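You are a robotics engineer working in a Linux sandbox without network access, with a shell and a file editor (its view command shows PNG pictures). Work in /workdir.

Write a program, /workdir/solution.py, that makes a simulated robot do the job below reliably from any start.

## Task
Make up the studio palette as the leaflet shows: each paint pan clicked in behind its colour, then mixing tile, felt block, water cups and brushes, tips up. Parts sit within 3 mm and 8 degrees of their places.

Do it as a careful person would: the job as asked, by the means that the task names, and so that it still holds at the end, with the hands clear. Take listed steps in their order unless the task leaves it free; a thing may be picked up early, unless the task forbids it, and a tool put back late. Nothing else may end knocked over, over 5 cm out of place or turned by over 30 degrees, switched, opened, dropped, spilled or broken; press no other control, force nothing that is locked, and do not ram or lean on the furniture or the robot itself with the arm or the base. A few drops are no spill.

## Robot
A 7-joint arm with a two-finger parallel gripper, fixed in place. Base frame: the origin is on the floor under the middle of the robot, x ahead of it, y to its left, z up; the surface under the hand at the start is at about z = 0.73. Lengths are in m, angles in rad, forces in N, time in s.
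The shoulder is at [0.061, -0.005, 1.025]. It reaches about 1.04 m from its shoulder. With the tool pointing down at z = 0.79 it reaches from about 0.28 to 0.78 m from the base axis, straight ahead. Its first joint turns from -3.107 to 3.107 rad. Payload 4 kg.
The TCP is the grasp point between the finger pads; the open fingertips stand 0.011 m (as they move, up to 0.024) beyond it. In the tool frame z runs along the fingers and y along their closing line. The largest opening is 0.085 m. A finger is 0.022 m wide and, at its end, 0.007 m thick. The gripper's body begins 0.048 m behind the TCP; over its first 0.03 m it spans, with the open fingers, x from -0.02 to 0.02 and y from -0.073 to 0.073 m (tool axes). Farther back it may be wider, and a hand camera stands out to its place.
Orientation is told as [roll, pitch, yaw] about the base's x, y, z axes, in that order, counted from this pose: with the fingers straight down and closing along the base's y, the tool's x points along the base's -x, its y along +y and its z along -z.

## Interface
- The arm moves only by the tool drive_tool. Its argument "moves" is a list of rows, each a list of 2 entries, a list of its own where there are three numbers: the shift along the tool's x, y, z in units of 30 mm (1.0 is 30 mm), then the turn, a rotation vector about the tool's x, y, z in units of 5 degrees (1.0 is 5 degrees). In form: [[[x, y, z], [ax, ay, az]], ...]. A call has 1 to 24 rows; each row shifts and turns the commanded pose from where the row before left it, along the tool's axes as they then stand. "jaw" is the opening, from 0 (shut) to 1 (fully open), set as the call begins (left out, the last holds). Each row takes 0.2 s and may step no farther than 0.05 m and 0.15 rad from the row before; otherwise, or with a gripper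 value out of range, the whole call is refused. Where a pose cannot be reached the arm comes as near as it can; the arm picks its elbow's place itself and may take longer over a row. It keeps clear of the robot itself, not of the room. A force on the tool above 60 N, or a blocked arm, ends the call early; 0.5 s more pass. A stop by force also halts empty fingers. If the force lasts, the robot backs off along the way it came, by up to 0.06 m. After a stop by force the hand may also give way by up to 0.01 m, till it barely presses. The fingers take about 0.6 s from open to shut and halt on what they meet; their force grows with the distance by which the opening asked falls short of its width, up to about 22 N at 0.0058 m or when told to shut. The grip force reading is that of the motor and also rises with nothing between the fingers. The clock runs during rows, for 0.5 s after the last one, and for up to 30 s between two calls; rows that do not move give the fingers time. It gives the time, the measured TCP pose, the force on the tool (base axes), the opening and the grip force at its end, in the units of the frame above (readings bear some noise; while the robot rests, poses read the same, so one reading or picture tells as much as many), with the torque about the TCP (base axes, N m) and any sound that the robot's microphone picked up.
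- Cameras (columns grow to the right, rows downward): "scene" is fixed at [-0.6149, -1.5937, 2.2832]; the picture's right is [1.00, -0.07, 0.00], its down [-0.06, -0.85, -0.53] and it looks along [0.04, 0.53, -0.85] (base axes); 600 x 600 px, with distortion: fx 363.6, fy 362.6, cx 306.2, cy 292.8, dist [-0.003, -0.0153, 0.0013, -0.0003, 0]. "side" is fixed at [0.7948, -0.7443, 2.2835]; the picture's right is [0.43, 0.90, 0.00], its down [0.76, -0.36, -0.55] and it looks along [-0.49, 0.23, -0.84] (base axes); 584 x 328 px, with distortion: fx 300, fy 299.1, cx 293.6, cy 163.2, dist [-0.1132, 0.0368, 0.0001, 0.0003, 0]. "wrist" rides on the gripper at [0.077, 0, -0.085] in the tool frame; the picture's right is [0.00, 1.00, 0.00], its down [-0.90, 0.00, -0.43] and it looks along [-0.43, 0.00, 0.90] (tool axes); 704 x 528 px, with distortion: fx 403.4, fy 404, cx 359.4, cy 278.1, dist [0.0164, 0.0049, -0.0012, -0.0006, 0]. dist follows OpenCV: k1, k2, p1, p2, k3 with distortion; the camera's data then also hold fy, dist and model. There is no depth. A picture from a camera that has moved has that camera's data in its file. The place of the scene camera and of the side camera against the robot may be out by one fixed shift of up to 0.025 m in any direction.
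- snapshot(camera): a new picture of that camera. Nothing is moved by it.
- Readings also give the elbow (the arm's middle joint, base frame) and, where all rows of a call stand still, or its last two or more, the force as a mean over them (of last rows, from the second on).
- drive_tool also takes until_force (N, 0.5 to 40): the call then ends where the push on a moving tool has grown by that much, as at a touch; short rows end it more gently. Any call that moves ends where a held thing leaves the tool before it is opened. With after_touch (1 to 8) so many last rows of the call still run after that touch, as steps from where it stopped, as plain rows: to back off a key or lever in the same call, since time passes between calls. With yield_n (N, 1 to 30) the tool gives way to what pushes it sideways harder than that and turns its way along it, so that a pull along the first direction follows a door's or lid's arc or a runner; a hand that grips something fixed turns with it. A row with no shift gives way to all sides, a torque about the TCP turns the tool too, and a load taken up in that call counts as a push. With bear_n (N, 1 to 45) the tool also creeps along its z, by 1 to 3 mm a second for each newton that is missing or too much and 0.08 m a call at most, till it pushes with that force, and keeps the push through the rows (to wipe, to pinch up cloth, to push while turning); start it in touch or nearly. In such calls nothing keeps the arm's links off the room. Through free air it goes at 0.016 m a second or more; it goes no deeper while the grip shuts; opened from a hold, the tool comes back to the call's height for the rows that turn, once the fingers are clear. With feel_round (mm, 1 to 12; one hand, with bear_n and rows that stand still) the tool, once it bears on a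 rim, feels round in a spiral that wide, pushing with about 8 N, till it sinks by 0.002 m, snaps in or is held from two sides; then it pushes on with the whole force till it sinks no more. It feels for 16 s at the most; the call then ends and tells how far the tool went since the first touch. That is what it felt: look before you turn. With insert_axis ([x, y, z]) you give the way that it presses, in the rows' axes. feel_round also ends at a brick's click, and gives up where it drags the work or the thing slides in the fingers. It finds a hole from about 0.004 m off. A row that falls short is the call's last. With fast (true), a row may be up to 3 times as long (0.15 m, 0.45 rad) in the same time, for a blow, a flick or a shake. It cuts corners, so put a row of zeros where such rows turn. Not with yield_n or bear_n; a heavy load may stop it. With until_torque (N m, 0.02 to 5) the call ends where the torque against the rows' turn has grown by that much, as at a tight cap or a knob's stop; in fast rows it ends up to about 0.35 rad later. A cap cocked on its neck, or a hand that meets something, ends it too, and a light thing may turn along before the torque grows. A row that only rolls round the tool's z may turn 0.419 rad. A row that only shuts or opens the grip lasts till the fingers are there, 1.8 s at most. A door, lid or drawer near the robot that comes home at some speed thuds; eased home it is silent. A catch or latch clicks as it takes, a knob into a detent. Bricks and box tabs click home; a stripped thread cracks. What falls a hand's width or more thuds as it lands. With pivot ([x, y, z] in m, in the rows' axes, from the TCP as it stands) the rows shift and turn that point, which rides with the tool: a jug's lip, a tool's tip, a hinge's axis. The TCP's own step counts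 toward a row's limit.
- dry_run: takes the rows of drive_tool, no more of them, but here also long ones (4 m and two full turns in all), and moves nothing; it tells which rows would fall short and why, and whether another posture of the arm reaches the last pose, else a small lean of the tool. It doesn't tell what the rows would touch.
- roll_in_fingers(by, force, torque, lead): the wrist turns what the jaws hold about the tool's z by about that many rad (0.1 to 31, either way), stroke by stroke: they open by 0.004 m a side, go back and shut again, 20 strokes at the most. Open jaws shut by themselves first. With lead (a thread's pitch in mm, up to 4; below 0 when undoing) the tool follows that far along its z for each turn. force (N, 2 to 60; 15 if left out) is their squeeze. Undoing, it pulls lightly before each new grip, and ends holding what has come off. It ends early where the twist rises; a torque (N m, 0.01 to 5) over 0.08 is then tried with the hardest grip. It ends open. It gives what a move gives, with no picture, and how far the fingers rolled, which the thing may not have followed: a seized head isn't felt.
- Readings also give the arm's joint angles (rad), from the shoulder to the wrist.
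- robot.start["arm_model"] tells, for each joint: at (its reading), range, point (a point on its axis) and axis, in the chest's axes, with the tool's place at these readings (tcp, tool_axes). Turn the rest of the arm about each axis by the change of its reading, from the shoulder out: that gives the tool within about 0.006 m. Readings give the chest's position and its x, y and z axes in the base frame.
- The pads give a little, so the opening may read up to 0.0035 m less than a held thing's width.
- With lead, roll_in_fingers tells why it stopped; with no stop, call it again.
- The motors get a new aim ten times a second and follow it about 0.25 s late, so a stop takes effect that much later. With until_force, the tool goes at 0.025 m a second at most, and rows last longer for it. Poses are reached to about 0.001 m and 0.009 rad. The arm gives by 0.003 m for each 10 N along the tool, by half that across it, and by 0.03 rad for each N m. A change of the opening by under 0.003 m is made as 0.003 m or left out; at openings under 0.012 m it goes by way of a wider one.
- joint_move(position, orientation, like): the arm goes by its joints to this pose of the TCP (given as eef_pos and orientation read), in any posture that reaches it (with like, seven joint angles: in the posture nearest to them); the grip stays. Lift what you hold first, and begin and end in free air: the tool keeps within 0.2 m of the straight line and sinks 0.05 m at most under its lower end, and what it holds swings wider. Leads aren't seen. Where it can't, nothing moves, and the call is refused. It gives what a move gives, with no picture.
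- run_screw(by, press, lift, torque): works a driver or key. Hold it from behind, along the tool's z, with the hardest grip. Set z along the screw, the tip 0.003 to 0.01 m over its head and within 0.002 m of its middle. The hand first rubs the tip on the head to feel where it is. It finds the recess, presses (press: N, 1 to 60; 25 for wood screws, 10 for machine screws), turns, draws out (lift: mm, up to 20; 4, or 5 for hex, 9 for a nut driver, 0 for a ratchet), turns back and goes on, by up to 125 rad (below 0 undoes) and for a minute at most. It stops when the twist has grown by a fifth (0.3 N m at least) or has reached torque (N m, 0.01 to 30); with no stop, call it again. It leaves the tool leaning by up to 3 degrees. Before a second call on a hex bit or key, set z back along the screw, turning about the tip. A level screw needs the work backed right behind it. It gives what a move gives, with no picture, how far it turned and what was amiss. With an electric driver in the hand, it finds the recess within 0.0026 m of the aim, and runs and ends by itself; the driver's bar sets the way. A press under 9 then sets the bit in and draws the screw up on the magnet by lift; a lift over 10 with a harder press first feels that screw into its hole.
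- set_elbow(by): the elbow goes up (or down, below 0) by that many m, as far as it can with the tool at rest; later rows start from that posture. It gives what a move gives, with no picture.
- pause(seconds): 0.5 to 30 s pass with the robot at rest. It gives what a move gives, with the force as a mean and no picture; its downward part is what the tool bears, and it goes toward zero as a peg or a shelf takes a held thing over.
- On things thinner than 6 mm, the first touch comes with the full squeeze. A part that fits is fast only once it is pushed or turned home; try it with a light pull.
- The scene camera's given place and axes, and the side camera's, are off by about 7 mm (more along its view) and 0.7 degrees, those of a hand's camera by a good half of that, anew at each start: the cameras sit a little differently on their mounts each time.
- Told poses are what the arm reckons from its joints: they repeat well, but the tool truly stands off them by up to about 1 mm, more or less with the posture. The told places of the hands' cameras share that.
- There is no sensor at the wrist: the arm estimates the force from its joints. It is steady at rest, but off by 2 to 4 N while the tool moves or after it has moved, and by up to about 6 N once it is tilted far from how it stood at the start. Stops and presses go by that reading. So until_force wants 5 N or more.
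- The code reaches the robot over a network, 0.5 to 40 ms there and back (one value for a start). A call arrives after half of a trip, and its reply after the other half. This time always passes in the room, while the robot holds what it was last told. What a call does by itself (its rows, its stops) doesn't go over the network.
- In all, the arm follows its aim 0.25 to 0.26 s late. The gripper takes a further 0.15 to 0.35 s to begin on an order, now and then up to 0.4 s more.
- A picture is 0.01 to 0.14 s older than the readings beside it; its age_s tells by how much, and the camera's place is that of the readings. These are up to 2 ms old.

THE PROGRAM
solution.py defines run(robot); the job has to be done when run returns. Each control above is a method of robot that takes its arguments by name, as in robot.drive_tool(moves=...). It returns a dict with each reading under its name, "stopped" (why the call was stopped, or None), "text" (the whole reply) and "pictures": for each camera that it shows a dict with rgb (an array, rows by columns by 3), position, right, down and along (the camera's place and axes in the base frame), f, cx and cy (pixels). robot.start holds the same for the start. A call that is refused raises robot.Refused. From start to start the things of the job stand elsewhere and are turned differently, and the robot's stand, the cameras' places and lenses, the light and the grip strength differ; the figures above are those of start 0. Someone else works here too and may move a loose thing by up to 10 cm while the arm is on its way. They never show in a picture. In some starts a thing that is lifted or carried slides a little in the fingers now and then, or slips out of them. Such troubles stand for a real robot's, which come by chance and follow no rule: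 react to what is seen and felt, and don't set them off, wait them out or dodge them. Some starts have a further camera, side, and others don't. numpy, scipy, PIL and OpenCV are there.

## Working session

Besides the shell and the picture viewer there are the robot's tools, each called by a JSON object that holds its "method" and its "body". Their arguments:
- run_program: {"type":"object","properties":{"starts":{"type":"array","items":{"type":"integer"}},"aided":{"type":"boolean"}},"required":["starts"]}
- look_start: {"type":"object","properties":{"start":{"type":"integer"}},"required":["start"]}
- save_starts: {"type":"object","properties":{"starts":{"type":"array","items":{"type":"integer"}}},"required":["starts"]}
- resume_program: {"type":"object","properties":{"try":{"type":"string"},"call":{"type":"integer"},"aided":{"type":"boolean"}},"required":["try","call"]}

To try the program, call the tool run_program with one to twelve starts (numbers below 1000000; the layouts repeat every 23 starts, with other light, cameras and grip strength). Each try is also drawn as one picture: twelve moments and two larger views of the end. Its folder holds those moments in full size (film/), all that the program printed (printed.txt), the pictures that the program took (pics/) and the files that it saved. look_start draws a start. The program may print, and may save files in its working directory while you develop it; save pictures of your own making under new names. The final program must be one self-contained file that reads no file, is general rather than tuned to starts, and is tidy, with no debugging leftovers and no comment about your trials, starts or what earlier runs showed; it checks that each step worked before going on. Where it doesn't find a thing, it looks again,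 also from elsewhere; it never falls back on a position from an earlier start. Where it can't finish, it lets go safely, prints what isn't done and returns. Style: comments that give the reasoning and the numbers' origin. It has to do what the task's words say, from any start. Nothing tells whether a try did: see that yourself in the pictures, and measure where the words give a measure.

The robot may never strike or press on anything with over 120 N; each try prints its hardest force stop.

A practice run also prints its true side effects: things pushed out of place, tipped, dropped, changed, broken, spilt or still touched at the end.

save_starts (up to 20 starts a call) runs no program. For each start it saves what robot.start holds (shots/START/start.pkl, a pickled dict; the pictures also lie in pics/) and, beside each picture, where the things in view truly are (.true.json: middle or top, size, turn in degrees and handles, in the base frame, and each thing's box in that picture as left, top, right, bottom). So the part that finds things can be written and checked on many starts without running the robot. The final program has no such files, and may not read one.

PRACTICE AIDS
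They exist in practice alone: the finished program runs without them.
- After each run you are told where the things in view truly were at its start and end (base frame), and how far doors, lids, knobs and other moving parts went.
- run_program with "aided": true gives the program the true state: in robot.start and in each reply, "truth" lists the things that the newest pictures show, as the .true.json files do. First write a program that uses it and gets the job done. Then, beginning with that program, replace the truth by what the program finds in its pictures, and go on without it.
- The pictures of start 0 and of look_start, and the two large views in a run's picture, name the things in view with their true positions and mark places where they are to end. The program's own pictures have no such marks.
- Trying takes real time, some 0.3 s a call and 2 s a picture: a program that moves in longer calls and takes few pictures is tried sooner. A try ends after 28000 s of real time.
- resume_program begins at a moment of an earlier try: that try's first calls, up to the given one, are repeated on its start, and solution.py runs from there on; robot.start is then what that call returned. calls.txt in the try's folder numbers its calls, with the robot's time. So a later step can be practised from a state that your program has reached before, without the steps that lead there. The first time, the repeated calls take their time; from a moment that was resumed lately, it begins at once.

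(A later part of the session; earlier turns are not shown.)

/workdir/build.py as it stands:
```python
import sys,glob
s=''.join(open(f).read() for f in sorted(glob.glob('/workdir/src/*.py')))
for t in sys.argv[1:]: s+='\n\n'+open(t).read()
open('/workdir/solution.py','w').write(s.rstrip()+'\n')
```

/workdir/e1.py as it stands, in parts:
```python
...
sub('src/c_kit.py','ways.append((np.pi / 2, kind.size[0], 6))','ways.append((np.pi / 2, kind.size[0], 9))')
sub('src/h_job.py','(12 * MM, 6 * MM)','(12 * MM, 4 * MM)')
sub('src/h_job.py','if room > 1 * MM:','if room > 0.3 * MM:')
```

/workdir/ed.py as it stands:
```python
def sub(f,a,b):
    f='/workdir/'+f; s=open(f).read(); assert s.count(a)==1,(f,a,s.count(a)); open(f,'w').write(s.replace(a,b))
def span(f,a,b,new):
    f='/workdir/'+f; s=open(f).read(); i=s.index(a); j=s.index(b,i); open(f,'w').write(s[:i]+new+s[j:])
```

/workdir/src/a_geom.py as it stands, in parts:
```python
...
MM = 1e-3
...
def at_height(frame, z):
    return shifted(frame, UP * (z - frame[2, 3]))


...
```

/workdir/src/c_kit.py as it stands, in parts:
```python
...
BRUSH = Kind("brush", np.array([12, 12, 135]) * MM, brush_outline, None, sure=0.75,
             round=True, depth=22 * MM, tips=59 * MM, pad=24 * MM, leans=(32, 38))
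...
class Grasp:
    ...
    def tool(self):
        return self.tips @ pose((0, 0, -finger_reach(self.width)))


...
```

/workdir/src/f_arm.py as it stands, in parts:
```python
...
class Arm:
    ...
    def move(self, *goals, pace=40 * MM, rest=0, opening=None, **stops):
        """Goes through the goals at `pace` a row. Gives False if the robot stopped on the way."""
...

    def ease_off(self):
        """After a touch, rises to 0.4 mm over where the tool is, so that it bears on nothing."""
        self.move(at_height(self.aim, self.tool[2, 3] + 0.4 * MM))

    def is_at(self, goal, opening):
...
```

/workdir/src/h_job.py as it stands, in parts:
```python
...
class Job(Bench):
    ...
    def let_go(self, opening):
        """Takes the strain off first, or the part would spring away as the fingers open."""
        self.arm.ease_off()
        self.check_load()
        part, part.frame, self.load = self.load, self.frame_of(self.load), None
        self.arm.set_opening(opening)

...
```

{"method": "run_program", "body": {"starts": [11036,10035,6031,5030], "aided": true}}

```text
start 11036: the program ran to its end; ended at 615 s after 443 calls; force stops 0; side effects: none; picture: runs/021_start11036/film.png
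truly, at the start (base frame, m): studio palette middle [0.541, -0.028, 0.751], turned -86.0 degrees; water cup middle [0.629, -0.265, 0.757], turned -93.0 degrees; mop brush middle [0.692, -0.273, 0.805], turned -93.0 degrees; water cup middle [0.624, -0.345, 0.757], turned -93.0 degrees; mop brush middle [0.688, -0.343, 0.805], turned -93.0 degrees; mixing tile middle [0.566, -0.301, 0.746], turned -93.0 degrees; felt blotting block middle [0.507, -0.297, 0.749], turned -93.0 degrees; yellow paint pan middle [0.644, 0.26, 0.742], turned -90.0 degrees; orange paint pan middle [0.528, 0.204, 0.742], turned -90.0 degrees; red paint pan middle [0.702, 0.316, 0.742], turned -90.0 degrees; pink paint pan middle [0.586, 0.26, 0.742], turned -90.0 degrees; purple paint pan middle [0.702, 0.204, 0.742], turned -90.0 degrees; blue paint pan middle [0.528, 0.316, 0.742], turned -90.0 degrees; teal paint pan middle [0.586, 0.204, 0.742], turned -90.0 degrees; green paint pan middle [0.702, 0.26, 0.742], turned -90.0 degrees; brown paint pan middle [0.528, 0.26, 0.742], turned -90.0 degrees
truly, at the end (base frame, m): studio palette middle [0.542, -0.028, 0.751], turned -86.0 degrees; water cup middle [0.629, -0.265, 0.757], turned -93.0 degrees; mop brush middle [0.616, -0.157, 0.817], turned -77.0 degrees; water cup middle [0.624, -0.344, 0.757], turned -93.0 degrees; mop brush middle [0.612, -0.112, 0.817], turned -66.0 degrees; mixing tile middle [0.566, -0.301, 0.746], turned -93.0 degrees; felt blotting block middle [0.507, -0.297, 0.749], turned -93.0 degrees; palette leaflet middle [0.858, -0.02, 0.863], turned -89.0 degrees; brush stand middle [0.602, -0.303, 0.747], turned -93.0 degrees; pan tray middle [0.615, 0.26, 0.734], turned -90.0 degrees
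V 0 0/0 0/0 0/0 0/0 0/0 0/0 1/3 0/0
V 1 0/0 0/0 0/0 0/0 0/0 0/0 3/4 0/0
V 2 1/0 0/0 0/0 0/0 0/0 0/0 0/0 0/0
The palette is made up.

start 10035: the program ran to its end; ended at 556 s after 429 calls; force stops 0; side effects: none; picture: runs/021_start10035/film.png
truly, at the start (base frame, m): studio palette middle [0.547, 0.069, 0.751], turned -88.0 degrees; water cup middle [0.613, -0.173, 0.757], turned -76.0 degrees; mop brush middle [0.675, -0.163, 0.805], turned -76.0 degrees; water cup middle [0.646, -0.248, 0.757], turned -111.0 degrees; mop brush middle [0.693, -0.23, 0.805], turned -76.0 degrees; mixing tile middle [0.564, -0.227, 0.746], turned -76.0 degrees; felt blotting block middle [0.492, -0.244, 0.749], turned -156.0 degrees; yellow paint pan middle [0.644, 0.36, 0.742], turned -90.0 degrees; orange paint pan middle [0.528, 0.304, 0.742], turned -90.0 degrees; red paint pan middle [0.702, 0.416, 0.742], turned -90.0 degrees; pink paint pan middle [0.586, 0.36, 0.742], turned -90.0 degrees; purple paint pan middle [0.702, 0.304, 0.742], turned -90.0 degrees; blue paint pan middle [0.528, 0.416, 0.742], turned -90.0 degrees; teal paint pan middle [0.586, 0.304, 0.742], turned -90.0 degrees; green paint pan middle [0.702, 0.36, 0.742], turned -90.0 degrees; brown paint pan middle [0.528, 0.36, 0.742], turned -90.0 degrees
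truly, at the end (base frame, m): studio palette middle [0.547, 0.069, 0.751], turned -88.0 degrees; water cup middle [0.613, -0.173, 0.757], turned -76.0 degrees; mop brush middle [0.615, -0.063, 0.817], turned -59.0 degrees; water cup middle [0.646, -0.247, 0.757], turned -111.0 degrees; mop brush middle [0.614, -0.019, 0.817], turned -68.0 degrees; mixing tile middle [0.564, -0.227, 0.746], turned -76.0 degrees; felt blotting block middle [0.492, -0.244, 0.749], turned -156.0 degrees; yellow paint pan middle [0.644, 0.36, 0.742], turned -90.0 degrees; orange paint pan middle [0.528, 0.304, 0.742], turned -90.0 degrees; red paint pan middle [0.702, 0.416, 0.742], turned -90.0 degrees; pink paint pan middle [0.586, 0.36, 0.742], turned -90.0 degrees; purple paint pan middle [0.702, 0.304, 0.742], turned -90.0 degrees; blue paint pan middle [0.528, 0.416, 0.742], turned -90.0 degrees; teal paint pan middle [0.586, 0.304, 0.742], turned -90.0 degrees; green paint pan middle [0.702, 0.36, 0.742], turned -90.0 degrees; brown paint pan middle [0.528, 0.36, 0.742], turned -90.0 degrees
V 0 1/3 0/0 0/0 0/0 2/0 0/0 1/0 1/0
V 1 0/0 0/0 0/0 1/0 1/0 0/0 1/0 0/0
V 2 0/0 0/0 0/0 0/0 0/0 0/0 1/0 0/0
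The palette is made up.

start 6031: the program ran to its end; ended at 550 s after 431 calls; force stops 0; side effects: none; picture: runs/021_start6031/film.png
truly, at the start (base frame, m): studio palette middle [0.565, 0.057, 0.751], turned -86.0 degrees; water cup middle [0.652, -0.168, 0.757], turned -123.0 degrees; mop brush middle [0.703, -0.17, 0.805], turned -90.0 degrees; water cup middle [0.64, -0.245, 0.757], turned -90.0 degrees; mop brush middle [0.703, -0.24, 0.805], turned -90.0 degrees; mixing tile middle [0.579, -0.205, 0.746], turned -90.0 degrees; felt blotting block middle [0.52, -0.205, 0.749], turned -90.0 degrees; yellow paint pan middle [0.644, 0.36, 0.742], turned -90.0 degrees; orange paint pan middle [0.528, 0.304, 0.742], turned -90.0 degrees; red paint pan middle [0.702, 0.416, 0.742], turned -90.0 degrees; pink paint pan middle [0.586, 0.36, 0.742], turned -90.0 degrees; purple paint pan middle [0.702, 0.304, 0.742], turned -90.0 degrees; blue paint pan middle [0.528, 0.416, 0.742], turned -90.0 degrees; teal paint pan middle [0.586, 0.304, 0.742], turned -90.0 degrees; green paint pan middle [0.702, 0.36, 0.742], turned -90.0 degrees; brown paint pan middle [0.528, 0.36, 0.742], turned -90.0 degrees
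truly, at the end (base frame, m): studio palette middle [0.565, 0.057, 0.751], turned -86.0 degrees; water cup middle [0.652, -0.168, 0.757], turned -123.0 degrees; mop brush middle [0.637, -0.073, 0.817], turned -106.0 degrees; water cup middle [0.64, -0.245, 0.757], turned -90.0 degrees; mop brush middle [0.634, -0.028, 0.817], turned -74.0 degrees; mixing tile middle [0.579, -0.205, 0.746], turned -90.0 degrees; felt blotting block middle [0.52, -0.205, 0.749], turned -90.0 degrees; yellow paint pan middle [0.644, 0.36, 0.742], turned -90.0 degrees; red paint pan middle [0.702, 0.416, 0.742], turned -90.0 degrees; purple paint pan middle [0.702, 0.304, 0.742], turned -90.0 degrees; blue paint pan middle [0.528, 0.416, 0.742], turned -90.0 degrees; teal paint pan middle [0.586, 0.304, 0.742], turned -90.0 degrees; brown paint pan middle [0.528, 0.36, 0.742], turned -90.0 degrees; black paint pan middle [0.644, 0.304, 0.742], turned -90.0 degrees; gold paint pan middle [0.586, 0.416, 0.742], turned -90.0 degrees; palette leaflet middle [0.858, 0.092, 0.863], turned -92.0 degrees
V 0 0/0 0/0 1/0 0/0 1/0 0/3 1/0 0/0
V 1 1/3 0/0 0/0 1/3 0/0 1/0 1/0 1/0
V 2 3/0 0/0 0/0 3/0 0/0 1/0 1/0 0/0
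The palette is made up.

start 5030: the program ran to its end; ended at 621 s after 467 calls; force stops 0; side effects: none; picture: runs/021_start5030/film.png
truly, at the start (base frame, m): studio palette middle [0.618, -0.039, 0.751], turned -82.0 degrees; water cup middle [0.69, -0.265, 0.757], turned -90.0 degrees; mop brush middle [0.753, -0.27, 0.805], turned -90.0 degrees; water cup middle [0.69, -0.345, 0.757], turned -90.0 degrees; mop brush middle [0.753, -0.34, 0.805], turned -90.0 degrees; mixing tile middle [0.629, -0.305, 0.746], turned -90.0 degrees; felt blotting block middle [0.55, -0.299, 0.749], turned 24.0 degrees; yellow paint pan middle [0.694, 0.26, 0.742], turned -90.0 degrees; orange paint pan middle [0.578, 0.204, 0.742], turned -90.0 degrees; red paint pan middle [0.752, 0.316, 0.742], turned -90.0 degrees; pink paint pan middle [0.636, 0.26, 0.742], turned -90.0 degrees; purple paint pan middle [0.752, 0.204, 0.742], turned -90.0 degrees; blue paint pan middle [0.578, 0.316, 0.742], turned -90.0 degrees; teal paint pan middle [0.636, 0.204, 0.742], turned -90.0 degrees; green paint pan middle [0.752, 0.26, 0.742], turned -90.0 degrees; brown paint pan middle [0.578, 0.26, 0.742], turned -90.0 degrees
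truly, at the end (base frame, m): studio palette middle [0.618, -0.039, 0.751], turned -82.0 degrees; water cup middle [0.69, -0.265, 0.757], turned -90.0 degrees; mop brush middle [0.693, -0.119, 0.817], turned -92.0 degrees; water cup middle [0.69, -0.345, 0.757], turned -90.0 degrees; mop brush middle [0.699, -0.164, 0.817], turned -101.0 degrees; mixing tile middle [0.629, -0.305, 0.746], turned -90.0 degrees; felt blotting block middle [0.55, -0.299, 0.749], turned 24.0 degrees; yellow paint pan middle [0.694, 0.26, 0.742], turned -90.0 degrees; orange paint pan middle [0.578, 0.204, 0.742], turned -90.0 degrees; red paint pan middle [0.752, 0.316, 0.742], turned -90.0 degrees; pink paint pan middle [0.636, 0.26, 0.742], turned -90.0 degrees; purple paint pan middle [0.752, 0.204, 0.742], turned -90.0 degrees; blue paint pan middle [0.578, 0.316, 0.742], turned -90.0 degrees; teal paint pan middle [0.636, 0.204, 0.742], turned -90.0 degrees; green paint pan middle [0.752, 0.26, 0.742], turned -90.0 degrees; brown paint pan middle [0.578, 0.26, 0.742], turned -90.0 degrees
V 0 0/0 0/0 0/0 1/0 0/0 0/0 0/0 0/0
V 1 0/0 0/2 1/5 1/0 1/0 1/0 1/0 0/0
V 2 0/0 1/0 1/0 0/0 0/0 0/0 1/0 0/0
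The palette is made up.
```

```bash
cd /workdir && python - <<'E'
from ed import *
sub('src/f_arm.py','''    def ease_off(self):
        """After a touch, rises to 0.4 mm over where the tool is, so that it bears on nothing."""
        self.move(at_height(self.aim, self.tool[2, 3] + 0.4 * MM))
''','''    def ease_off(self, rise=0.4 * MM):
        """After a touch, rises a little over where the tool is, so that it bears on nothing."""
        self.move(at_height(self.aim, self.tool[2, 3] + rise))
''')
sub('src/h_job.py','''        """Takes the strain off first, or the part would spring away as the fingers open."""
        self.arm.ease_off()
''','''        """Takes the strain off first, or the part would spring away as the fingers open. A brush
        tips at the least push, so it has to hang free by more than the 1 mm that poses may be off."""
        self.arm.ease_off(1.2 * MM if self.load.kind is BRUSH else 0.4 * MM)
''')
E
python build.py tail_dev.py
```

```text
(no output)
```

{"method": "run_program", "body": {"starts": [12037,13038,14039,15040,16041,17042,18043,19044,20045,21046,22047,23048], "aided": true}}

```text
start 12037: the program ran to its end; ended at 575 s after 421 calls; force stops 0; side effects: none; picture: runs/022_start12037/film.png
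truly, at the start (base frame, m): studio palette middle [0.555, 0.065, 0.751], turned -99.0 degrees; water cup middle [0.64, -0.165, 0.757], turned -90.0 degrees; mop brush middle [0.703, -0.17, 0.805], turned -90.0 degrees; water cup middle [0.64, -0.245, 0.757], turned -90.0 degrees; mop brush middle [0.703, -0.24, 0.805], turned -90.0 degrees; mixing tile middle [0.579, -0.205, 0.746], turned -90.0 degrees; felt blotting block middle [0.52, -0.205, 0.749], turned -90.0 degrees; yellow paint pan middle [0.644, 0.36, 0.742], turned -90.0 degrees; orange paint pan middle [0.528, 0.304, 0.742], turned -90.0 degrees; pink paint pan middle [0.586, 0.36, 0.742], turned -90.0 degrees; purple paint pan middle [0.702, 0.304, 0.742], turned -90.0 degrees; blue paint pan middle [0.528, 0.416, 0.742], turned -90.0 degrees; teal paint pan middle [0.586, 0.304, 0.742], turned -90.0 degrees; green paint pan middle [0.702, 0.36, 0.742], turned -90.0 degrees; brown paint pan middle [0.528, 0.36, 0.742], turned -90.0 degrees; black paint pan middle [0.644, 0.304, 0.742], turned -90.0 degrees
truly, at the end (base frame, m): studio palette middle [0.554, 0.064, 0.751], turned -99.0 degrees; water cup middle [0.542, -0.05, 0.763], turned -98.0 degrees; mop brush middle [0.595, -0.078, 0.817], turned -79.0 degrees; water cup middle [0.485, -0.042, 0.763], turned -98.0 degrees; mop brush middle [0.602, -0.035, 0.817], turned -88.0 degrees; mixing tile middle [0.625, 0.139, 0.752], turned -99.0 degrees; felt blotting block middle [0.611, 0.037, 0.755], turned -99.0 degrees; yellow paint pan middle [0.581, 0.187, 0.752], turned -99.0 degrees; orange paint pan middle [0.575, 0.152, 0.752], turned -99.0 degrees; red paint pan middle [0.57, 0.117, 0.752], turned -99.0 degrees; pink paint pan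 middle [0.565, 0.083, 0.752], turned -99.0 degrees; purple paint pan middle [0.559, 0.048, 0.752], turned -99.0 degrees; blue paint pan middle [0.554, 0.014, 0.752], turned -99.0 degrees; teal paint pan middle [0.525, 0.195, 0.752], turned -99.0 degrees; green paint pan middle [0.52, 0.161, 0.752], turned -99.0 degrees; brown paint pan middle [0.515, 0.126, 0.752], turned -98.0 degrees
Note: paint pan 9 is not between the fingers
The palette is made up.

start 13038: the program ran to its end; ended at 661 s after 476 calls; force stops 0; side effects: none; picture: runs/022_start13038/film.png
truly, at the start (base frame, m): studio palette middle [0.557, 0.026, 0.751], turned -83.0 degrees; water cup middle [0.655, -0.255, 0.757], turned 171.0 degrees; mop brush middle [0.705, -0.268, 0.805], turned -106.0 degrees; water cup middle [0.624, -0.322, 0.757], turned -106.0 degrees; mop brush middle [0.686, -0.335, 0.805], turned -106.0 degrees; mixing tile middle [0.577, -0.267, 0.746], turned -106.0 degrees; felt blotting block middle [0.505, -0.249, 0.749], turned 4.0 degrees; yellow paint pan middle [0.644, 0.31, 0.742], turned -90.0 degrees; orange paint pan middle [0.528, 0.254, 0.742], turned -90.0 degrees; red paint pan middle [0.702, 0.366, 0.742], turned -90.0 degrees; pink paint pan middle [0.586, 0.31, 0.742], turned -90.0 degrees; purple paint pan middle [0.702, 0.254, 0.742], turned -90.0 degrees; blue paint pan middle [0.528, 0.366, 0.742], turned -90.0 degrees; teal paint pan middle [0.586, 0.254, 0.742], turned -90.0 degrees; green paint pan middle [0.702, 0.31, 0.742], turned -90.0 degrees; brown paint pan middle [0.528, 0.31, 0.742], turned -90.0 degrees
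truly, at the end (base frame, m): studio palette middle [0.555, 0.026, 0.751], turned -82.0 degrees; water cup middle [0.577, -0.088, 0.763], turned -178.0 degrees; mop brush middle [0.629, -0.055, 0.817], turned -74.0 degrees; water cup middle [0.52, -0.095, 0.763], turned -108.0 degrees; mop brush middle [0.636, -0.1, 0.817], turned -78.0 degrees; mixing tile middle [0.603, 0.118, 0.752], turned -82.0 degrees; felt blotting block middle [0.617, 0.016, 0.755], turned 98.0 degrees; yellow paint pan middle [0.546, 0.151, 0.752], turned -82.0 degrees; orange paint pan middle [0.551, 0.116, 0.752], turned -82.0 degrees; red paint pan middle [0.555, 0.081, 0.752], turned -83.0 degrees; pink paint pan middle [0.56, 0.047, 0.752], turned -82.0 degrees; purple paint pan middle [0.565, 0.012, 0.752], turned -82.0 degrees; blue paint pan middle [0.57, -0.023, 0.752], turned -82.0 degrees; teal paint pan middle [0.49, 0.143, 0.752], turned -82.0 degrees; green paint pan middle [0.495, 0.108, 0.752], turned -82.0 degrees; brown paint pan middle [0.5, 0.074, 0.752], turned -83.0 degrees
Note: brush 1 is not in its place yet
The palette is made up.

start 14039: the program ran to its end; ended at 559 s after 408 calls; force stops 0; side effects: none; picture: runs/022_start14039/film.png
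truly, at the start (base frame, m): studio palette middle [0.567, 0.069, 0.751], turned -98.0 degrees; water cup middle [0.613, -0.169, 0.757], turned -83.0 degrees; mop brush middle [0.677, -0.167, 0.805], turned -83.0 degrees; water cup middle [0.623, -0.249, 0.757], turned -83.0 degrees; mop brush middle [0.685, -0.237, 0.805], turned -83.0 degrees; mixing tile middle [0.557, -0.216, 0.746], turned -83.0 degrees; felt blotting block middle [0.499, -0.223, 0.749], turned -83.0 degrees; yellow paint pan middle [0.644, 0.36, 0.742], turned -90.0 degrees; orange paint pan middle [0.528, 0.304, 0.742], turned -90.0 degrees; red paint pan middle [0.702, 0.416, 0.742], turned -90.0 degrees; pink paint pan middle [0.586, 0.36, 0.742], turned -90.0 degrees; purple paint pan middle [0.702, 0.304, 0.742], turned -90.0 degrees; blue paint pan middle [0.528, 0.416, 0.742], turned -90.0 degrees; teal paint pan middle [0.586, 0.304, 0.742], turned -90.0 degrees; green paint pan middle [0.702, 0.36, 0.742], turned -90.0 degrees; brown paint pan middle [0.528, 0.36, 0.742], turned -90.0 degrees
truly, at the end (base frame, m): studio palette middle [0.565, 0.068, 0.751], turned -97.0 degrees; water cup middle [0.556, -0.048, 0.763], turned -90.0 degrees; mop brush middle [0.61, -0.074, 0.817], turned -70.0 degrees; water cup middle [0.499, -0.04, 0.763], turned -101.0 degrees; mop brush middle [0.616, -0.03, 0.817], turned -81.0 degrees; mixing tile middle [0.635, 0.144, 0.752], turned -97.0 degrees; felt blotting block middle [0.621, 0.043, 0.755], turned -97.0 degrees; yellow paint pan middle [0.589, 0.191, 0.752], turned -97.0 degrees; orange paint pan middle [0.584, 0.156, 0.752], turned -98.0 degrees; red paint pan middle [0.58, 0.121, 0.752], turned -98.0 degrees; pink paint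 pan middle [0.575, 0.087, 0.752], turned -97.0 degrees; purple paint pan middle [0.571, 0.052, 0.752], turned -98.0 degrees; blue paint pan middle [0.566, 0.017, 0.752], turned -97.0 degrees; teal paint pan middle [0.533, 0.198, 0.752], turned -97.0 degrees; green paint pan middle [0.528, 0.163, 0.752], turned -97.0 degrees; brown paint pan middle [0.524, 0.128, 0.752], turned -97.0 degrees
The palette is made up.

start 15040: the program ran to its end; ended at 645 s after 455 calls; force stops 0; side effects: none; picture: runs/022_start15040/film.png
truly, at the start (base frame, m): studio palette middle [0.544, 0.072, 0.751], turned -103.0 degrees; water cup middle [0.64, -0.165, 0.757], turned -90.0 degrees; mop brush middle [0.703, -0.17, 0.805], turned -90.0 degrees; water cup middle [0.64, -0.245, 0.757], turned -90.0 degrees; mop brush middle [0.703, -0.24, 0.805], turned -90.0 degrees; mixing tile middle [0.579, -0.205, 0.746], turned -90.0 degrees; felt blotting block middle [0.52, -0.205, 0.749], turned -90.0 degrees; yellow paint pan middle [0.644, 0.36, 0.742], turned -90.0 degrees; orange paint pan middle [0.528, 0.304, 0.742], turned -90.0 degrees; red paint pan middle [0.702, 0.416, 0.742], turned -90.0 degrees; pink paint pan middle [0.586, 0.36, 0.742], turned -90.0 degrees; purple paint pan middle [0.702, 0.304, 0.742], turned -90.0 degrees; blue paint pan middle [0.528, 0.416, 0.742], turned -90.0 degrees; teal paint pan middle [0.586, 0.304, 0.742], turned -90.0 degrees; green paint pan middle [0.702, 0.36, 0.742], turned -90.0 degrees; brown paint pan middle [0.528, 0.36, 0.742], turned -90.0 degrees
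truly, at the end (base frame, m): studio palette middle [0.489, 0.094, 0.751], turned -104.0 degrees; water cup middle [0.468, -0.019, 0.763], turned -84.0 degrees; mop brush middle [0.518, -0.052, 0.817], turned -83.0 degrees; water cup middle [0.411, -0.006, 0.763], turned -95.0 degrees; mop brush middle [0.529, -0.009, 0.817], turned -91.0 degrees; mixing tile middle [0.568, 0.162, 0.752], turned -104.0 degrees; felt blotting block middle [0.543, 0.062, 0.755], turned -104.0 degrees; yellow paint pan middle [0.526, 0.213, 0.752], turned -104.0 degrees; orange paint pan middle [0.518, 0.179, 0.752], turned -103.0 degrees; red paint pan middle [0.51, 0.145, 0.752], turned -104.0 degrees; pink paint pan middle [0.501, 0.111, 0.752], turned -104.0 degrees; purple paint pan middle [0.493, 0.077, 0.752], turned -104.0 degrees; blue paint pan middle [0.485, 0.043, 0.752], turned -104.0 degrees; teal paint pan middle [0.472, 0.227, 0.752], turned -104.0 degrees; green paint pan middle [0.464, 0.193, 0.752], turned -103.0 degrees; brown paint pan middle [0.455, 0.159, 0.752], turned -104.0 degrees
Note: paint pan 1 is no longer between the fingers
The palette is made up.

start 16041: the program ran to its end; ended at 554 s after 406 calls; force stops 0; side effects: none; picture: runs/022_start16041/film.png
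truly, at the start (base frame, m): studio palette middle [0.567, 0.07, 0.751], turned -90.0 degrees; water cup middle [0.592, -0.168, 0.757], turned -80.0 degrees; mop brush middle [0.655, -0.162, 0.805], turned -80.0 degrees; water cup middle [0.607, -0.247, 0.757], turned -80.0 degrees; mop brush middle [0.668, -0.231, 0.805], turned -80.0 degrees; mixing tile middle [0.54, -0.218, 0.746], turned -80.0 degrees; felt blotting block middle [0.482, -0.229, 0.749], turned -80.0 degrees; yellow paint pan middle [0.644, 0.36, 0.742], turned -90.0 degrees; orange paint pan middle [0.528, 0.304, 0.742], turned -90.0 degrees; red paint pan middle [0.702, 0.416, 0.742], turned -90.0 degrees; pink paint pan middle [0.586, 0.36, 0.742], turned -90.0 degrees; purple paint pan middle [0.702, 0.304, 0.742], turned -90.0 degrees; blue paint pan middle [0.528, 0.416, 0.742], turned -90.0 degrees; teal paint pan middle [0.586, 0.304, 0.742], turned -90.0 degrees; green paint pan middle [0.702, 0.36, 0.742], turned -90.0 degrees; brown paint pan middle [0.528, 0.36, 0.742], turned -90.0 degrees
truly, at the end (base frame, m): studio palette middle [0.567, 0.069, 0.751], turned -90.0 degrees; water cup middle [0.574, -0.045, 0.763], turned -90.0 degrees; mop brush middle [0.631, -0.065, 0.817], turned -68.0 degrees; water cup middle [0.516, -0.046, 0.763], turned -100.0 degrees; mop brush middle [0.631, -0.02, 0.817], turned -71.0 degrees; mixing tile middle [0.626, 0.155, 0.752], turned -90.0 degrees; felt blotting block middle [0.627, 0.052, 0.755], turned -90.0 degrees; yellow paint pan middle [0.574, 0.194, 0.752], turned -89.0 degrees; orange paint pan middle [0.574, 0.159, 0.752], turned -90.0 degrees; red paint pan middle [0.574, 0.124, 0.752], turned -89.0 degrees; pink paint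 pan middle [0.575, 0.089, 0.752], turned -90.0 degrees; purple paint pan middle [0.575, 0.054, 0.752], turned -90.0 degrees; blue paint pan middle [0.575, 0.019, 0.752], turned -90.0 degrees; teal paint pan middle [0.518, 0.194, 0.752], turned -90.0 degrees; green paint pan middle [0.518, 0.159, 0.752], turned -90.0 degrees; brown paint pan middle [0.518, 0.124, 0.752], turned -89.0 degrees
The palette is made up.

start 17042: the program ran to its end; ended at 592 s after 432 calls; force stops 0; side effects: none; picture: runs/022_start17042/film.png
truly, at the start (base frame, m): studio palette middle [0.543, 0.064, 0.751], turned -85.0 degrees; water cup middle [0.639, -0.163, 0.757], turned 175.0 degrees; mop brush middle [0.693, -0.175, 0.805], turned -81.0 degrees; water cup middle [0.642, -0.259, 0.757], turned -81.0 degrees; mop brush middle [0.704, -0.244, 0.805], turned -81.0 degrees; mixing tile middle [0.576, -0.229, 0.746], turned -81.0 degrees; felt blotting block middle [0.518, -0.238, 0.749], turned -81.0 degrees; yellow paint pan middle [0.644, 0.36, 0.742], turned -90.0 degrees; orange paint pan middle [0.528, 0.304, 0.742], turned -90.0 degrees; pink paint pan middle [0.586, 0.36, 0.742], turned -90.0 degrees; purple paint pan middle [0.702, 0.304, 0.742], turned -90.0 degrees; blue paint pan middle [0.528, 0.416, 0.742], turned -90.0 degrees; teal paint pan middle [0.586, 0.304, 0.742], turned -90.0 degrees; green paint pan middle [0.702, 0.36, 0.742], turned -90.0 degrees; brown paint pan middle [0.528, 0.36, 0.742], turned -90.0 degrees; black paint pan middle [0.644, 0.304, 0.742], turned -90.0 degrees
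truly, at the end (base frame, m): studio palette middle [0.537, 0.063, 0.751], turned -85.0 degrees; water cup middle [0.496, -0.057, 0.763], turned 170.0 degrees; mop brush middle [0.613, -0.065, 0.817], turned -76.0 degrees; water cup middle [0.554, -0.051, 0.763], turned -86.0 degrees; mop brush middle [0.608, -0.021, 0.817], turned -66.0 degrees; mixing tile middle [0.588, 0.153, 0.752], turned -85.0 degrees; felt blotting block middle [0.598, 0.051, 0.755], turned -85.0 degrees; yellow paint pan middle [0.533, 0.188, 0.752], turned -85.0 degrees; orange paint pan middle [0.536, 0.153, 0.752], turned -85.0 degrees; red paint pan middle [0.539, 0.118, 0.752], turned -84.0 degrees; pink paint pan middle [0.543, 0.083, 0.752], turned -85.0 degrees; purple paint pan middle [0.546, 0.049, 0.752], turned -85.0 degrees; blue paint pan middle [0.549, 0.014, 0.752], turned -85.0 degrees; teal paint pan middle [0.477, 0.183, 0.752], turned -85.0 degrees; green paint pan middle [0.48, 0.148, 0.752], turned -85.0 degrees; brown paint pan middle [0.484, 0.113, 0.752], turned -85.0 degrees
Note: brush 1 is not in its place yet
The palette is made up.

start 18043: the program ran to its end; ended at 568 s after 416 calls; force stops 0; side effects: none; picture: runs/022_start18043/film.png
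truly, at the start (base frame, m): studio palette middle [0.551, -0.044, 0.751], turned -87.0 degrees; water cup middle [0.647, -0.286, 0.757], turned -93.0 degrees; mop brush middle [0.709, -0.295, 0.805], turned -93.0 degrees; water cup middle [0.652, -0.349, 0.757], turned 104.0 degrees; mop brush middle [0.705, -0.365, 0.805], turned -93.0 degrees; mixing tile middle [0.583, -0.323, 0.746], turned -93.0 degrees; felt blotting block middle [0.524, -0.319, 0.749], turned -93.0 degrees; yellow paint pan middle [0.644, 0.26, 0.742], turned -90.0 degrees; orange paint pan middle [0.528, 0.204, 0.742], turned -90.0 degrees; red paint pan middle [0.702, 0.316, 0.742], turned -90.0 degrees; pink paint pan middle [0.586, 0.26, 0.742], turned -90.0 degrees; purple paint pan middle [0.702, 0.204, 0.742], turned -90.0 degrees; blue paint pan middle [0.528, 0.316, 0.742], turned -90.0 degrees; teal paint pan middle [0.586, 0.204, 0.742], turned -90.0 degrees; green paint pan middle [0.702, 0.26, 0.742], turned -90.0 degrees; brown paint pan middle [0.528, 0.26, 0.742], turned -90.0 degrees
truly, at the end (base frame, m): studio palette middle [0.55, -0.046, 0.751], turned -87.0 degrees; water cup middle [0.562, -0.159, 0.763], turned -81.0 degrees; mop brush middle [0.62, -0.177, 0.817], turned -81.0 degrees; water cup middle [0.504, -0.163, 0.763], turned 88.0 degrees; mop brush middle [0.617, -0.133, 0.817], turned -91.0 degrees; mixing tile middle [0.606, 0.042, 0.752], turned -87.0 degrees; felt blotting block middle [0.611, -0.061, 0.755], turned -87.0 degrees; yellow paint pan middle [0.552, 0.08, 0.752], turned -87.0 degrees; orange paint pan middle [0.553, 0.045, 0.752], turned -87.0 degrees; red paint pan middle [0.555, 0.01, 0.752], turned -87.0 degrees; pink paint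 pan middle [0.557, -0.025, 0.752], turned -87.0 degrees; purple paint pan middle [0.559, -0.06, 0.752], turned -87.0 degrees; blue paint pan middle [0.56, -0.095, 0.752], turned -87.0 degrees; teal paint pan middle [0.496, 0.077, 0.752], turned -87.0 degrees; green paint pan middle [0.497, 0.042, 0.752], turned -87.0 degrees; brown paint pan middle [0.499, 0.007, 0.752], turned -87.0 degrees
The palette is made up.

start 19044: the program ran to its end; ended at 578 s after 411 calls; force stops 0; side effects: none; picture: runs/022_start19044/film.png
truly, at the start (base frame, m): studio palette middle [0.566, 0.063, 0.751], turned -93.0 degrees; water cup middle [0.666, -0.184, 0.757], turned -23.0 degrees; mop brush middle [0.709, -0.196, 0.805], turned -95.0 degrees; water cup middle [0.64, -0.265, 0.757], turned -95.0 degrees; mop brush middle [0.703, -0.266, 0.805], turned -95.0 degrees; mixing tile middle [0.583, -0.221, 0.746], turned -95.0 degrees; felt blotting block middle [0.511, -0.195, 0.749], turned -20.0 degrees; yellow paint pan middle [0.644, 0.36, 0.742], turned -90.0 degrees; orange paint pan middle [0.528, 0.304, 0.742], turned -90.0 degrees; red paint pan middle [0.702, 0.416, 0.742], turned -90.0 degrees; pink paint pan middle [0.586, 0.36, 0.742], turned -90.0 degrees; purple paint pan middle [0.702, 0.304, 0.742], turned -90.0 degrees; blue paint pan middle [0.528, 0.416, 0.742], turned -90.0 degrees; teal paint pan middle [0.586, 0.304, 0.742], turned -90.0 degrees; green paint pan middle [0.702, 0.36, 0.742], turned -90.0 degrees; brown paint pan middle [0.528, 0.36, 0.742], turned -90.0 degrees
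truly, at the end (base frame, m): studio palette middle [0.564, 0.062, 0.751], turned -92.0 degrees; water cup middle [0.567, -0.053, 0.763], turned -33.0 degrees; mop brush middle [0.623, -0.075, 0.817], turned -84.0 degrees; water cup middle [0.508, -0.051, 0.763], turned -106.0 degrees; mop brush middle [0.624, -0.03, 0.817], turned -77.0 degrees; mixing tile middle [0.627, 0.144, 0.752], turned -92.0 degrees; felt blotting block middle [0.624, 0.041, 0.755], turned -92.0 degrees; yellow paint pan middle [0.576, 0.187, 0.752], turned -92.0 degrees; orange paint pan middle [0.575, 0.152, 0.752], turned -92.0 degrees; red paint pan middle [0.574, 0.117, 0.752], turned -92.0 degrees; pink paint pan middle [0.573, 0.082, 0.752], turned -92.0 degrees; purple paint pan middle [0.572, 0.047, 0.752], turned -92.0 degrees; blue paint pan middle [0.57, 0.012, 0.752], turned -92.0 degrees; teal paint pan middle [0.52, 0.189, 0.752], turned -91.0 degrees; green paint pan middle [0.519, 0.154, 0.752], turned -92.0 degrees; brown paint pan middle [0.518, 0.119, 0.752], turned -92.0 degrees
The palette is made up.

start 20045: the program ran to its end; ended at 546 s after 405 calls; force stops 0; side effects: none; picture: runs/022_start20045/film.png
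truly, at the start (base frame, m): studio palette middle [0.54, 0.073, 0.751], turned -93.0 degrees; water cup middle [0.63, -0.156, 0.757], turned 96.0 degrees; mop brush middle [0.688, -0.166, 0.805], turned -86.0 degrees; water cup middle [0.63, -0.245, 0.757], turned -86.0 degrees; mop brush middle [0.693, -0.236, 0.805], turned -86.0 degrees; mixing tile middle [0.566, -0.209, 0.746], turned -86.0 degrees; felt blotting block middle [0.5, -0.195, 0.749], turned 16.0 degrees; yellow paint pan middle [0.644, 0.36, 0.742], turned -90.0 degrees; orange paint pan middle [0.528, 0.304, 0.742], turned -90.0 degrees; red paint pan middle [0.702, 0.416, 0.742], turned -90.0 degrees; pink paint pan middle [0.586, 0.36, 0.742], turned -90.0 degrees; purple paint pan middle [0.702, 0.304, 0.742], turned -90.0 degrees; blue paint pan middle [0.528, 0.416, 0.742], turned -90.0 degrees; teal paint pan middle [0.586, 0.304, 0.742], turned -90.0 degrees; green paint pan middle [0.702, 0.36, 0.742], turned -90.0 degrees; brown paint pan middle [0.528, 0.36, 0.742], turned -90.0 degrees
truly, at the end (base frame, m): studio palette middle [0.54, 0.073, 0.751], turned -93.0 degrees; water cup middle [0.54, -0.042, 0.763], turned 82.0 degrees; mop brush middle [0.596, -0.065, 0.817], turned -79.0 degrees; water cup middle [0.482, -0.039, 0.763], turned -101.0 degrees; mop brush middle [0.598, -0.021, 0.817], turned -80.0 degrees; mixing tile middle [0.604, 0.154, 0.752], turned -94.0 degrees; felt blotting block middle [0.599, 0.052, 0.755], turned 87.0 degrees; yellow paint pan middle [0.555, 0.197, 0.752], turned -93.0 degrees; orange paint pan middle [0.553, 0.162, 0.752], turned -93.0 degrees; red paint pan middle [0.551, 0.127, 0.752], turned -94.0 degrees; pink paint pan middle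 [0.549, 0.092, 0.752], turned -93.0 degrees; purple paint pan middle [0.547, 0.057, 0.752], turned -93.0 degrees; blue paint pan middle [0.545, 0.022, 0.752], turned -94.0 degrees; teal paint pan middle [0.499, 0.2, 0.752], turned -93.0 degrees; green paint pan middle [0.497, 0.165, 0.752], turned -94.0 degrees; brown paint pan middle [0.495, 0.13, 0.752], turned -93.0 degrees
The palette is made up.

start 21046: the program ran to its end; ended at 689 s after 468 calls; force stops 0; side effects: none; picture: runs/022_start21046/film.png
truly, at the start (base frame, m): studio palette middle [0.564, 0.071, 0.751], turned -87.0 degrees; water cup middle [0.602, -0.162, 0.757], turned -86.0 degrees; mop brush middle [0.665, -0.162, 0.805], turned -86.0 degrees; water cup middle [0.608, -0.242, 0.757], turned -86.0 degrees; mop brush middle [0.67, -0.232, 0.805], turned -86.0 degrees; mixing tile middle [0.544, -0.206, 0.746], turned -86.0 degrees; felt blotting block middle [0.473, -0.23, 0.749], turned -133.0 degrees; yellow paint pan middle [0.644, 0.36, 0.742], turned -90.0 degrees; orange paint pan middle [0.528, 0.304, 0.742], turned -90.0 degrees; red paint pan middle [0.702, 0.416, 0.742], turned -90.0 degrees; pink paint pan middle [0.586, 0.36, 0.742], turned -90.0 degrees; purple paint pan middle [0.702, 0.304, 0.742], turned -90.0 degrees; blue paint pan middle [0.528, 0.416, 0.742], turned -90.0 degrees; teal paint pan middle [0.586, 0.304, 0.742], turned -90.0 degrees; green paint pan middle [0.702, 0.36, 0.742], turned -90.0 degrees; brown paint pan middle [0.528, 0.36, 0.742], turned -90.0 degrees
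truly, at the end (base frame, m): studio palette middle [0.468, 0.059, 0.751], turned -88.0 degrees; water cup middle [0.478, -0.056, 0.763], turned -94.0 degrees; mop brush middle [0.533, -0.029, 0.817], turned -47.0 degrees; water cup middle [0.419, -0.058, 0.763], turned -105.0 degrees; mop brush middle [0.536, -0.073, 0.817], turned -104.0 degrees; mixing tile middle [0.525, 0.146, 0.752], turned -88.0 degrees; felt blotting block middle [0.528, 0.043, 0.755], turned -88.0 degrees; yellow paint pan middle [0.471, 0.185, 0.752], turned -88.0 degrees; orange paint pan middle [0.473, 0.15, 0.752], turned -88.0 degrees; red paint pan middle [0.474, 0.115, 0.752], turned -88.0 degrees; pink paint pan middle [0.475, 0.08, 0.752], turned -88.0 degrees; purple paint pan middle [0.476, 0.045, 0.752], turned -88.0 degrees; blue paint pan middle [0.477, 0.01, 0.752], turned -88.0 degrees; teal paint pan middle [0.415, 0.183, 0.752], turned -88.0 degrees; green paint pan middle [0.417, 0.148, 0.752], turned -88.0 degrees; brown paint pan middle [0.418, 0.113, 0.752], turned -88.0 degrees
Note: paint pan 6 is no longer between the fingers
The palette is made up.

start 22047: the program ran to its end; ended at 541 s after 409 calls; force stops 0; side effects: none; picture: runs/022_start22047/film.png
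truly, at the start (base frame, m): studio palette middle [0.551, 0.077, 0.751], turned -97.0 degrees; water cup middle [0.621, -0.169, 0.757], turned -81.0 degrees; mop brush middle [0.684, -0.164, 0.805], turned -81.0 degrees; water cup middle [0.634, -0.248, 0.757], turned -81.0 degrees; mop brush middle [0.695, -0.233, 0.805], turned -81.0 degrees; mixing tile middle [0.567, -0.219, 0.746], turned -81.0 degrees; felt blotting block middle [0.509, -0.228, 0.749], turned -81.0 degrees; yellow paint pan middle [0.644, 0.36, 0.742], turned -90.0 degrees; orange paint pan middle [0.528, 0.304, 0.742], turned -90.0 degrees; red paint pan middle [0.702, 0.416, 0.742], turned -90.0 degrees; pink paint pan middle [0.586, 0.36, 0.742], turned -90.0 degrees; purple paint pan middle [0.702, 0.304, 0.742], turned -90.0 degrees; blue paint pan middle [0.528, 0.416, 0.742], turned -90.0 degrees; teal paint pan middle [0.586, 0.304, 0.742], turned -90.0 degrees; green paint pan middle [0.702, 0.36, 0.742], turned -90.0 degrees; brown paint pan middle [0.528, 0.36, 0.742], turned -90.0 degrees
truly, at the end (base frame, m): studio palette middle [0.55, 0.076, 0.751], turned -97.0 degrees; water cup middle [0.543, -0.039, 0.763], turned -81.0 degrees; mop brush middle [0.598, -0.066, 0.817], turned -68.0 degrees; water cup middle [0.486, -0.033, 0.763], turned -96.0 degrees; mop brush middle [0.602, -0.021, 0.817], turned -78.0 degrees; mixing tile middle [0.619, 0.153, 0.752], turned -97.0 degrees; felt blotting block middle [0.607, 0.051, 0.755], turned -97.0 degrees; yellow paint pan middle [0.572, 0.199, 0.752], turned -97.0 degrees; orange paint pan middle [0.568, 0.164, 0.752], turned -97.0 degrees; red paint pan middle [0.564, 0.13, 0.752], turned -96.0 degrees; pink paint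 pan middle [0.56, 0.095, 0.752], turned -96.0 degrees; purple paint pan middle [0.556, 0.06, 0.752], turned -97.0 degrees; blue paint pan middle [0.552, 0.025, 0.752], turned -97.0 degrees; teal paint pan middle [0.516, 0.205, 0.752], turned -96.0 degrees; green paint pan middle [0.512, 0.171, 0.752], turned -96.0 degrees; brown paint pan middle [0.509, 0.136, 0.752], turned -96.0 degrees
Note: paint pan 6 is not where it was seen
The palette is made up.

start 23048: the program ran to its end; ended at 564 s after 413 calls; force stops 0; side effects: none; picture: runs/022_start23048/film.png
truly, at the start (base frame, m): studio palette middle [0.54, 0.071, 0.751], turned -88.0 degrees; water cup middle [0.629, -0.168, 0.757], turned -87.0 degrees; mop brush middle [0.692, -0.17, 0.805], turned -87.0 degrees; water cup middle [0.632, -0.248, 0.757], turned -87.0 degrees; mop brush middle [0.695, -0.24, 0.805], turned -87.0 degrees; mixing tile middle [0.57, -0.211, 0.746], turned -87.0 degrees; felt blotting block middle [0.511, -0.214, 0.749], turned -87.0 degrees; yellow paint pan middle [0.644, 0.36, 0.742], turned -90.0 degrees; orange paint pan middle [0.528, 0.304, 0.742], turned -90.0 degrees; red paint pan middle [0.702, 0.416, 0.742], turned -90.0 degrees; pink paint pan middle [0.586, 0.36, 0.742], turned -90.0 degrees; purple paint pan middle [0.702, 0.304, 0.742], turned -90.0 degrees; blue paint pan middle [0.528, 0.416, 0.742], turned -90.0 degrees; teal paint pan middle [0.586, 0.304, 0.742], turned -90.0 degrees; green paint pan middle [0.702, 0.36, 0.742], turned -90.0 degrees; brown paint pan middle [0.528, 0.36, 0.742], turned -90.0 degrees
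truly, at the end (base frame, m): studio palette middle [0.54, 0.072, 0.751], turned -88.0 degrees; water cup middle [0.549, -0.044, 0.763], turned -95.0 degrees; mop brush middle [0.608, -0.061, 0.817], turned -75.0 degrees; water cup middle [0.492, -0.045, 0.763], turned -106.0 degrees; mop brush middle [0.606, -0.017, 0.817], turned -76.0 degrees; mixing tile middle [0.597, 0.158, 0.752], turned -88.0 degrees; felt blotting block middle [0.601, 0.055, 0.755], turned -88.0 degrees; yellow paint pan middle [0.544, 0.197, 0.752], turned -88.0 degrees; orange paint pan middle [0.545, 0.162, 0.752], turned -88.0 degrees; red paint pan middle [0.546, 0.127, 0.752], turned -89.0 degrees; pink paint pan middle [0.547, 0.092, 0.752], turned -88.0 degrees; purple paint pan middle [0.548, 0.057, 0.752], turned -88.0 degrees; blue paint pan middle [0.549, 0.022, 0.752], turned -88.0 degrees; teal paint pan middle [0.488, 0.195, 0.752], turned -89.0 degrees; green paint pan middle [0.489, 0.16, 0.752], turned -89.0 degrees; brown paint pan middle [0.49, 0.125, 0.752], turned -88.0 degrees
Note: paint pan 11 is not where it was seen
The palette is made up.
```

```bash
cd /workdir && python digest.py 022 12 | sed -E 's/ d=\[.*//; s/ end real.*//; s/ j \[[^]]*\]//' | cut -c1-230
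```

```text
022_start12037 end 574.9 pics 66 snaps 12 feels ['2', '3', '7', '8', '9', '11'] min {'track': 0.92, 'locate': (0.87, 'water cup 1'), 'load': (0.94, 'mixing tile'), 'home': (0.88, 'water cup 1')} worst home [1.1 1.7 2. ]
     pan 9 #215 TROUBLE paint pan 9 is not between the fingers
022_start13038 end 661.4 pics 94 snaps 12 feels ['4', '5', '11'] min {'track': 0.9, 'locate': (0.86, 'water cup 1'), 'load': (0.88, 'water cup 1'), 'home': (0.89, 'water cup 1')} worst home [1.  1.4 1.7]
     water cup 1 #367 load [0.2, -0.1, -7.6, -4.1, -3.5, -3.0] 0.18 0.88
     brush 1 #410 seated False brush 1 ag 1.00 iv 1.00 off [2.5, 2.1] turn 2.3 TRUE mop brush [0.638, -0.102, 0.818] -88.0 3 [0.75, 0.885]
     brush 1 #410 TROUBLE brush 1 is not in its place yet
022_start14039 end 558.9 pics 64 snaps 12 feels ['3', '5', '7', '9', '12'] min {'track': 0.93, 'locate': (0.86, 'water cup 1'), 'load': (0.88, 'pan 10'), 'home': (0.87, 'water cup 1')} worst home [0.8 1.7 1.7]
022_start15040 end 644.9 pics 78 snaps 12 feels ['2', '4', '6', '9'] min {'track': 0.91, 'locate': (0.9, 'water cup 1'), 'load': (0.91, 'brush 1'), 'home': (0.91, 'water cup 1')} worst home [1.2 1.6 2.3]
     setup #14 mount False [1.4, -1.1, 1.1, -2.1, 5.1, 2.0] top 750.5 ([543.4, 71.6, 750.5], -103.3, 0.0) [[-0.1, -0.1, 0.1, -1.2, -0.3, 0.1], [0.0, 0.1, -0.1, -0.8, 0.2, -0.1], [0.0, -0.0, 0.1, -1.1, 0.5, -0.0], [-
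     pan 1 #46 t128.1 drive 15 {} [486.2, 57.5, 810.5] [0.2, 0.1, -13.1] F [-1.6, -0.2, -0.1] w 0.0 19.6 stopped in row 14: the held thing left the tool
     pan 1 #46 TROUBLE paint pan 1 is no longer between the fingers
     pan 1 #50 seated False paint pan 1 ag 0.60 iv 1.00 off [2.5, -3.1] turn 22.4 TRUE blue paint pan [0.493, 0.108, 0.758] -101.0 0 [0.75, 0.766]
     pan 1 #67 fallen paint pan 1 False ([492.4, 107.6, 750.8], -11.4, 0.2) [0.98, 0.98, 0.98, 0.96, 0.96, 0.96] TRUE blue paint pan [0.493, 0.108, 0.758] -101.0 0 [0.75, 0.766]
022_start16041 end 554.4 pics 65 snaps 12 feels ['4', '9'] min {'track': 0.93, 'locate': (0.87, 'water cup 1'), 'load': (0.88, 'pan 4'), 'home': (0.89, 'water cup 1')} worst home [0.9 1.5 1.8]
022_start17042 end 592.4 pics 70 snaps 12 feels ['2', '3', '7', '11'] min {'track': 0.91, 'locate': (0.91, 'water cup 2'), 'load': (0.85, 'pan 4'), 'home': (0.92, 'water cup 2')} worst home [0.7 1.6 1.8]
     pan 11 #267 track False [0.29, 0.16, 0.77] None
     brush 1 #389 seated False brush 1 ag 0.99 iv 1.00 off [4.6, 0.2] turn 3.3 TRUE mop brush [0.609, -0.063, 0.818] -76.0 4 [0.75, 0.885]
     brush 1 #389 TROUBLE brush 1 is not in its place yet
022_start18043 end 568.4 pics 69 snaps 12 feels ['2', '6'] min {'track': 0.77, 'locate': (0.88, 'water cup 1'), 'load': (0.83, 'pan 6'), 'home': (0.9, 'water cup 2')} worst home [0.9 1.8 1.9]
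     pan 6 #151 seated False paint pan 6 ag 0.93 iv 0.30 off [0.4, 1.2] turn 0.5 TRUE pink paint pan [0.557, -0.025, 0.752] -87.0 0 [0.744, 0.76]
022_start19044 end 577.6 pics 65 snaps 12 feels ['2', '4', '9', '11', '12'] min {'track': 0.93, 'locate': (0.89, 'water cup 2'), 'load': (0.91, 'pan 12'), 'home': (0.92, 'water cup 2')} worst home [1.  1.6 1.7]
022_start20045 end 546.0 pics 65 snaps 12 feels ['3', '9'] min {'track': 0.95, 'locate': (0.89, 'water cup 1'), 'load': (0.9, 'pan 8'), 'home': (0.91, 'water cup 2')} worst home [1.  1.7 2.6]
022_start21046 end 689.4 pics 85 snaps 12 feels ['3', '4', '5', '8'] min {'track': 0.94, 'locate': (0.88, 'water cup 2'), 'load': (0.63, 'pan 6'), 'home': (0.89, 'water cup 1')} worst home [1.3 2.  3.4]
     setup #14 mount False [2.5, 1.5, 2.3, 1.4, 0.3, -0.5] top 772.9 ([563.0, 71.5, 749.9], -86.9, 0.0) [[0.1, 0.1, 0.2, -2.5, 0.5, -0.5], [-0.0, -0.2, -0.2, 0.0, 0.1, 0.4], [-0.0, 0.1, 0.0, -1.8, 1.4, 0.1], [-0.7, 
     pan 6 #174 t298.9 drive 13 {} [423.8, 82.7, 808.3] [-0.1, -0.1, 1.7] F [1.7, -2.0, -1.0] w 0.0 21.6 stopped in row 12: the held thing left the tool
     pan 6 #174 TROUBLE paint pan 6 is no longer between the fingers
     pan 6 #178 seated False paint pan 6 ag 0.58 iv 1.00 off [5.1, 1.3] turn 0.7 TRUE pink paint pan [0.475, 0.08, 0.752] -88.0 0 [0.744, 0.76]
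     pan 6 #195 fallen paint pan 6 False ([459.0, 118.2, 750.5], 1.3, 8.7) [0.98, 0.98, 0.97, 0.97, 0.97, 0.97] TRUE pink paint pan [0.475, 0.08, 0.752] -88.0 0 [0.744, 0.76]
     pan 6 #207 load [0.1, 0.4, 0.1, 11.0, -5.5, -20.9] 0.52 0.63
022_start22047 end 540.6 pics 66 snaps 12 feels ['7'] min {'track': 0.95, 'locate': (0.89, 'water cup 1'), 'load': (0.92, 'pan 11'), 'home': (0.9, 'water cup 1')} worst home [1.1 1.5 1.5]
     pan 6 #137 TROUBLE paint pan 6 is not where it was seen
022_start23048 end 563.5 pics 66 snaps 12 feels ['1', '7'] min {'track': 0.95, 'locate': (0.88, 'water cup 1'), 'load': (0.92, 'brush 2'), 'home': (0.85, 'pan 2')} worst home [1.  1.9 2.1]
     pan 11 #253 TROUBLE paint pan 11 is not where it was seen
```

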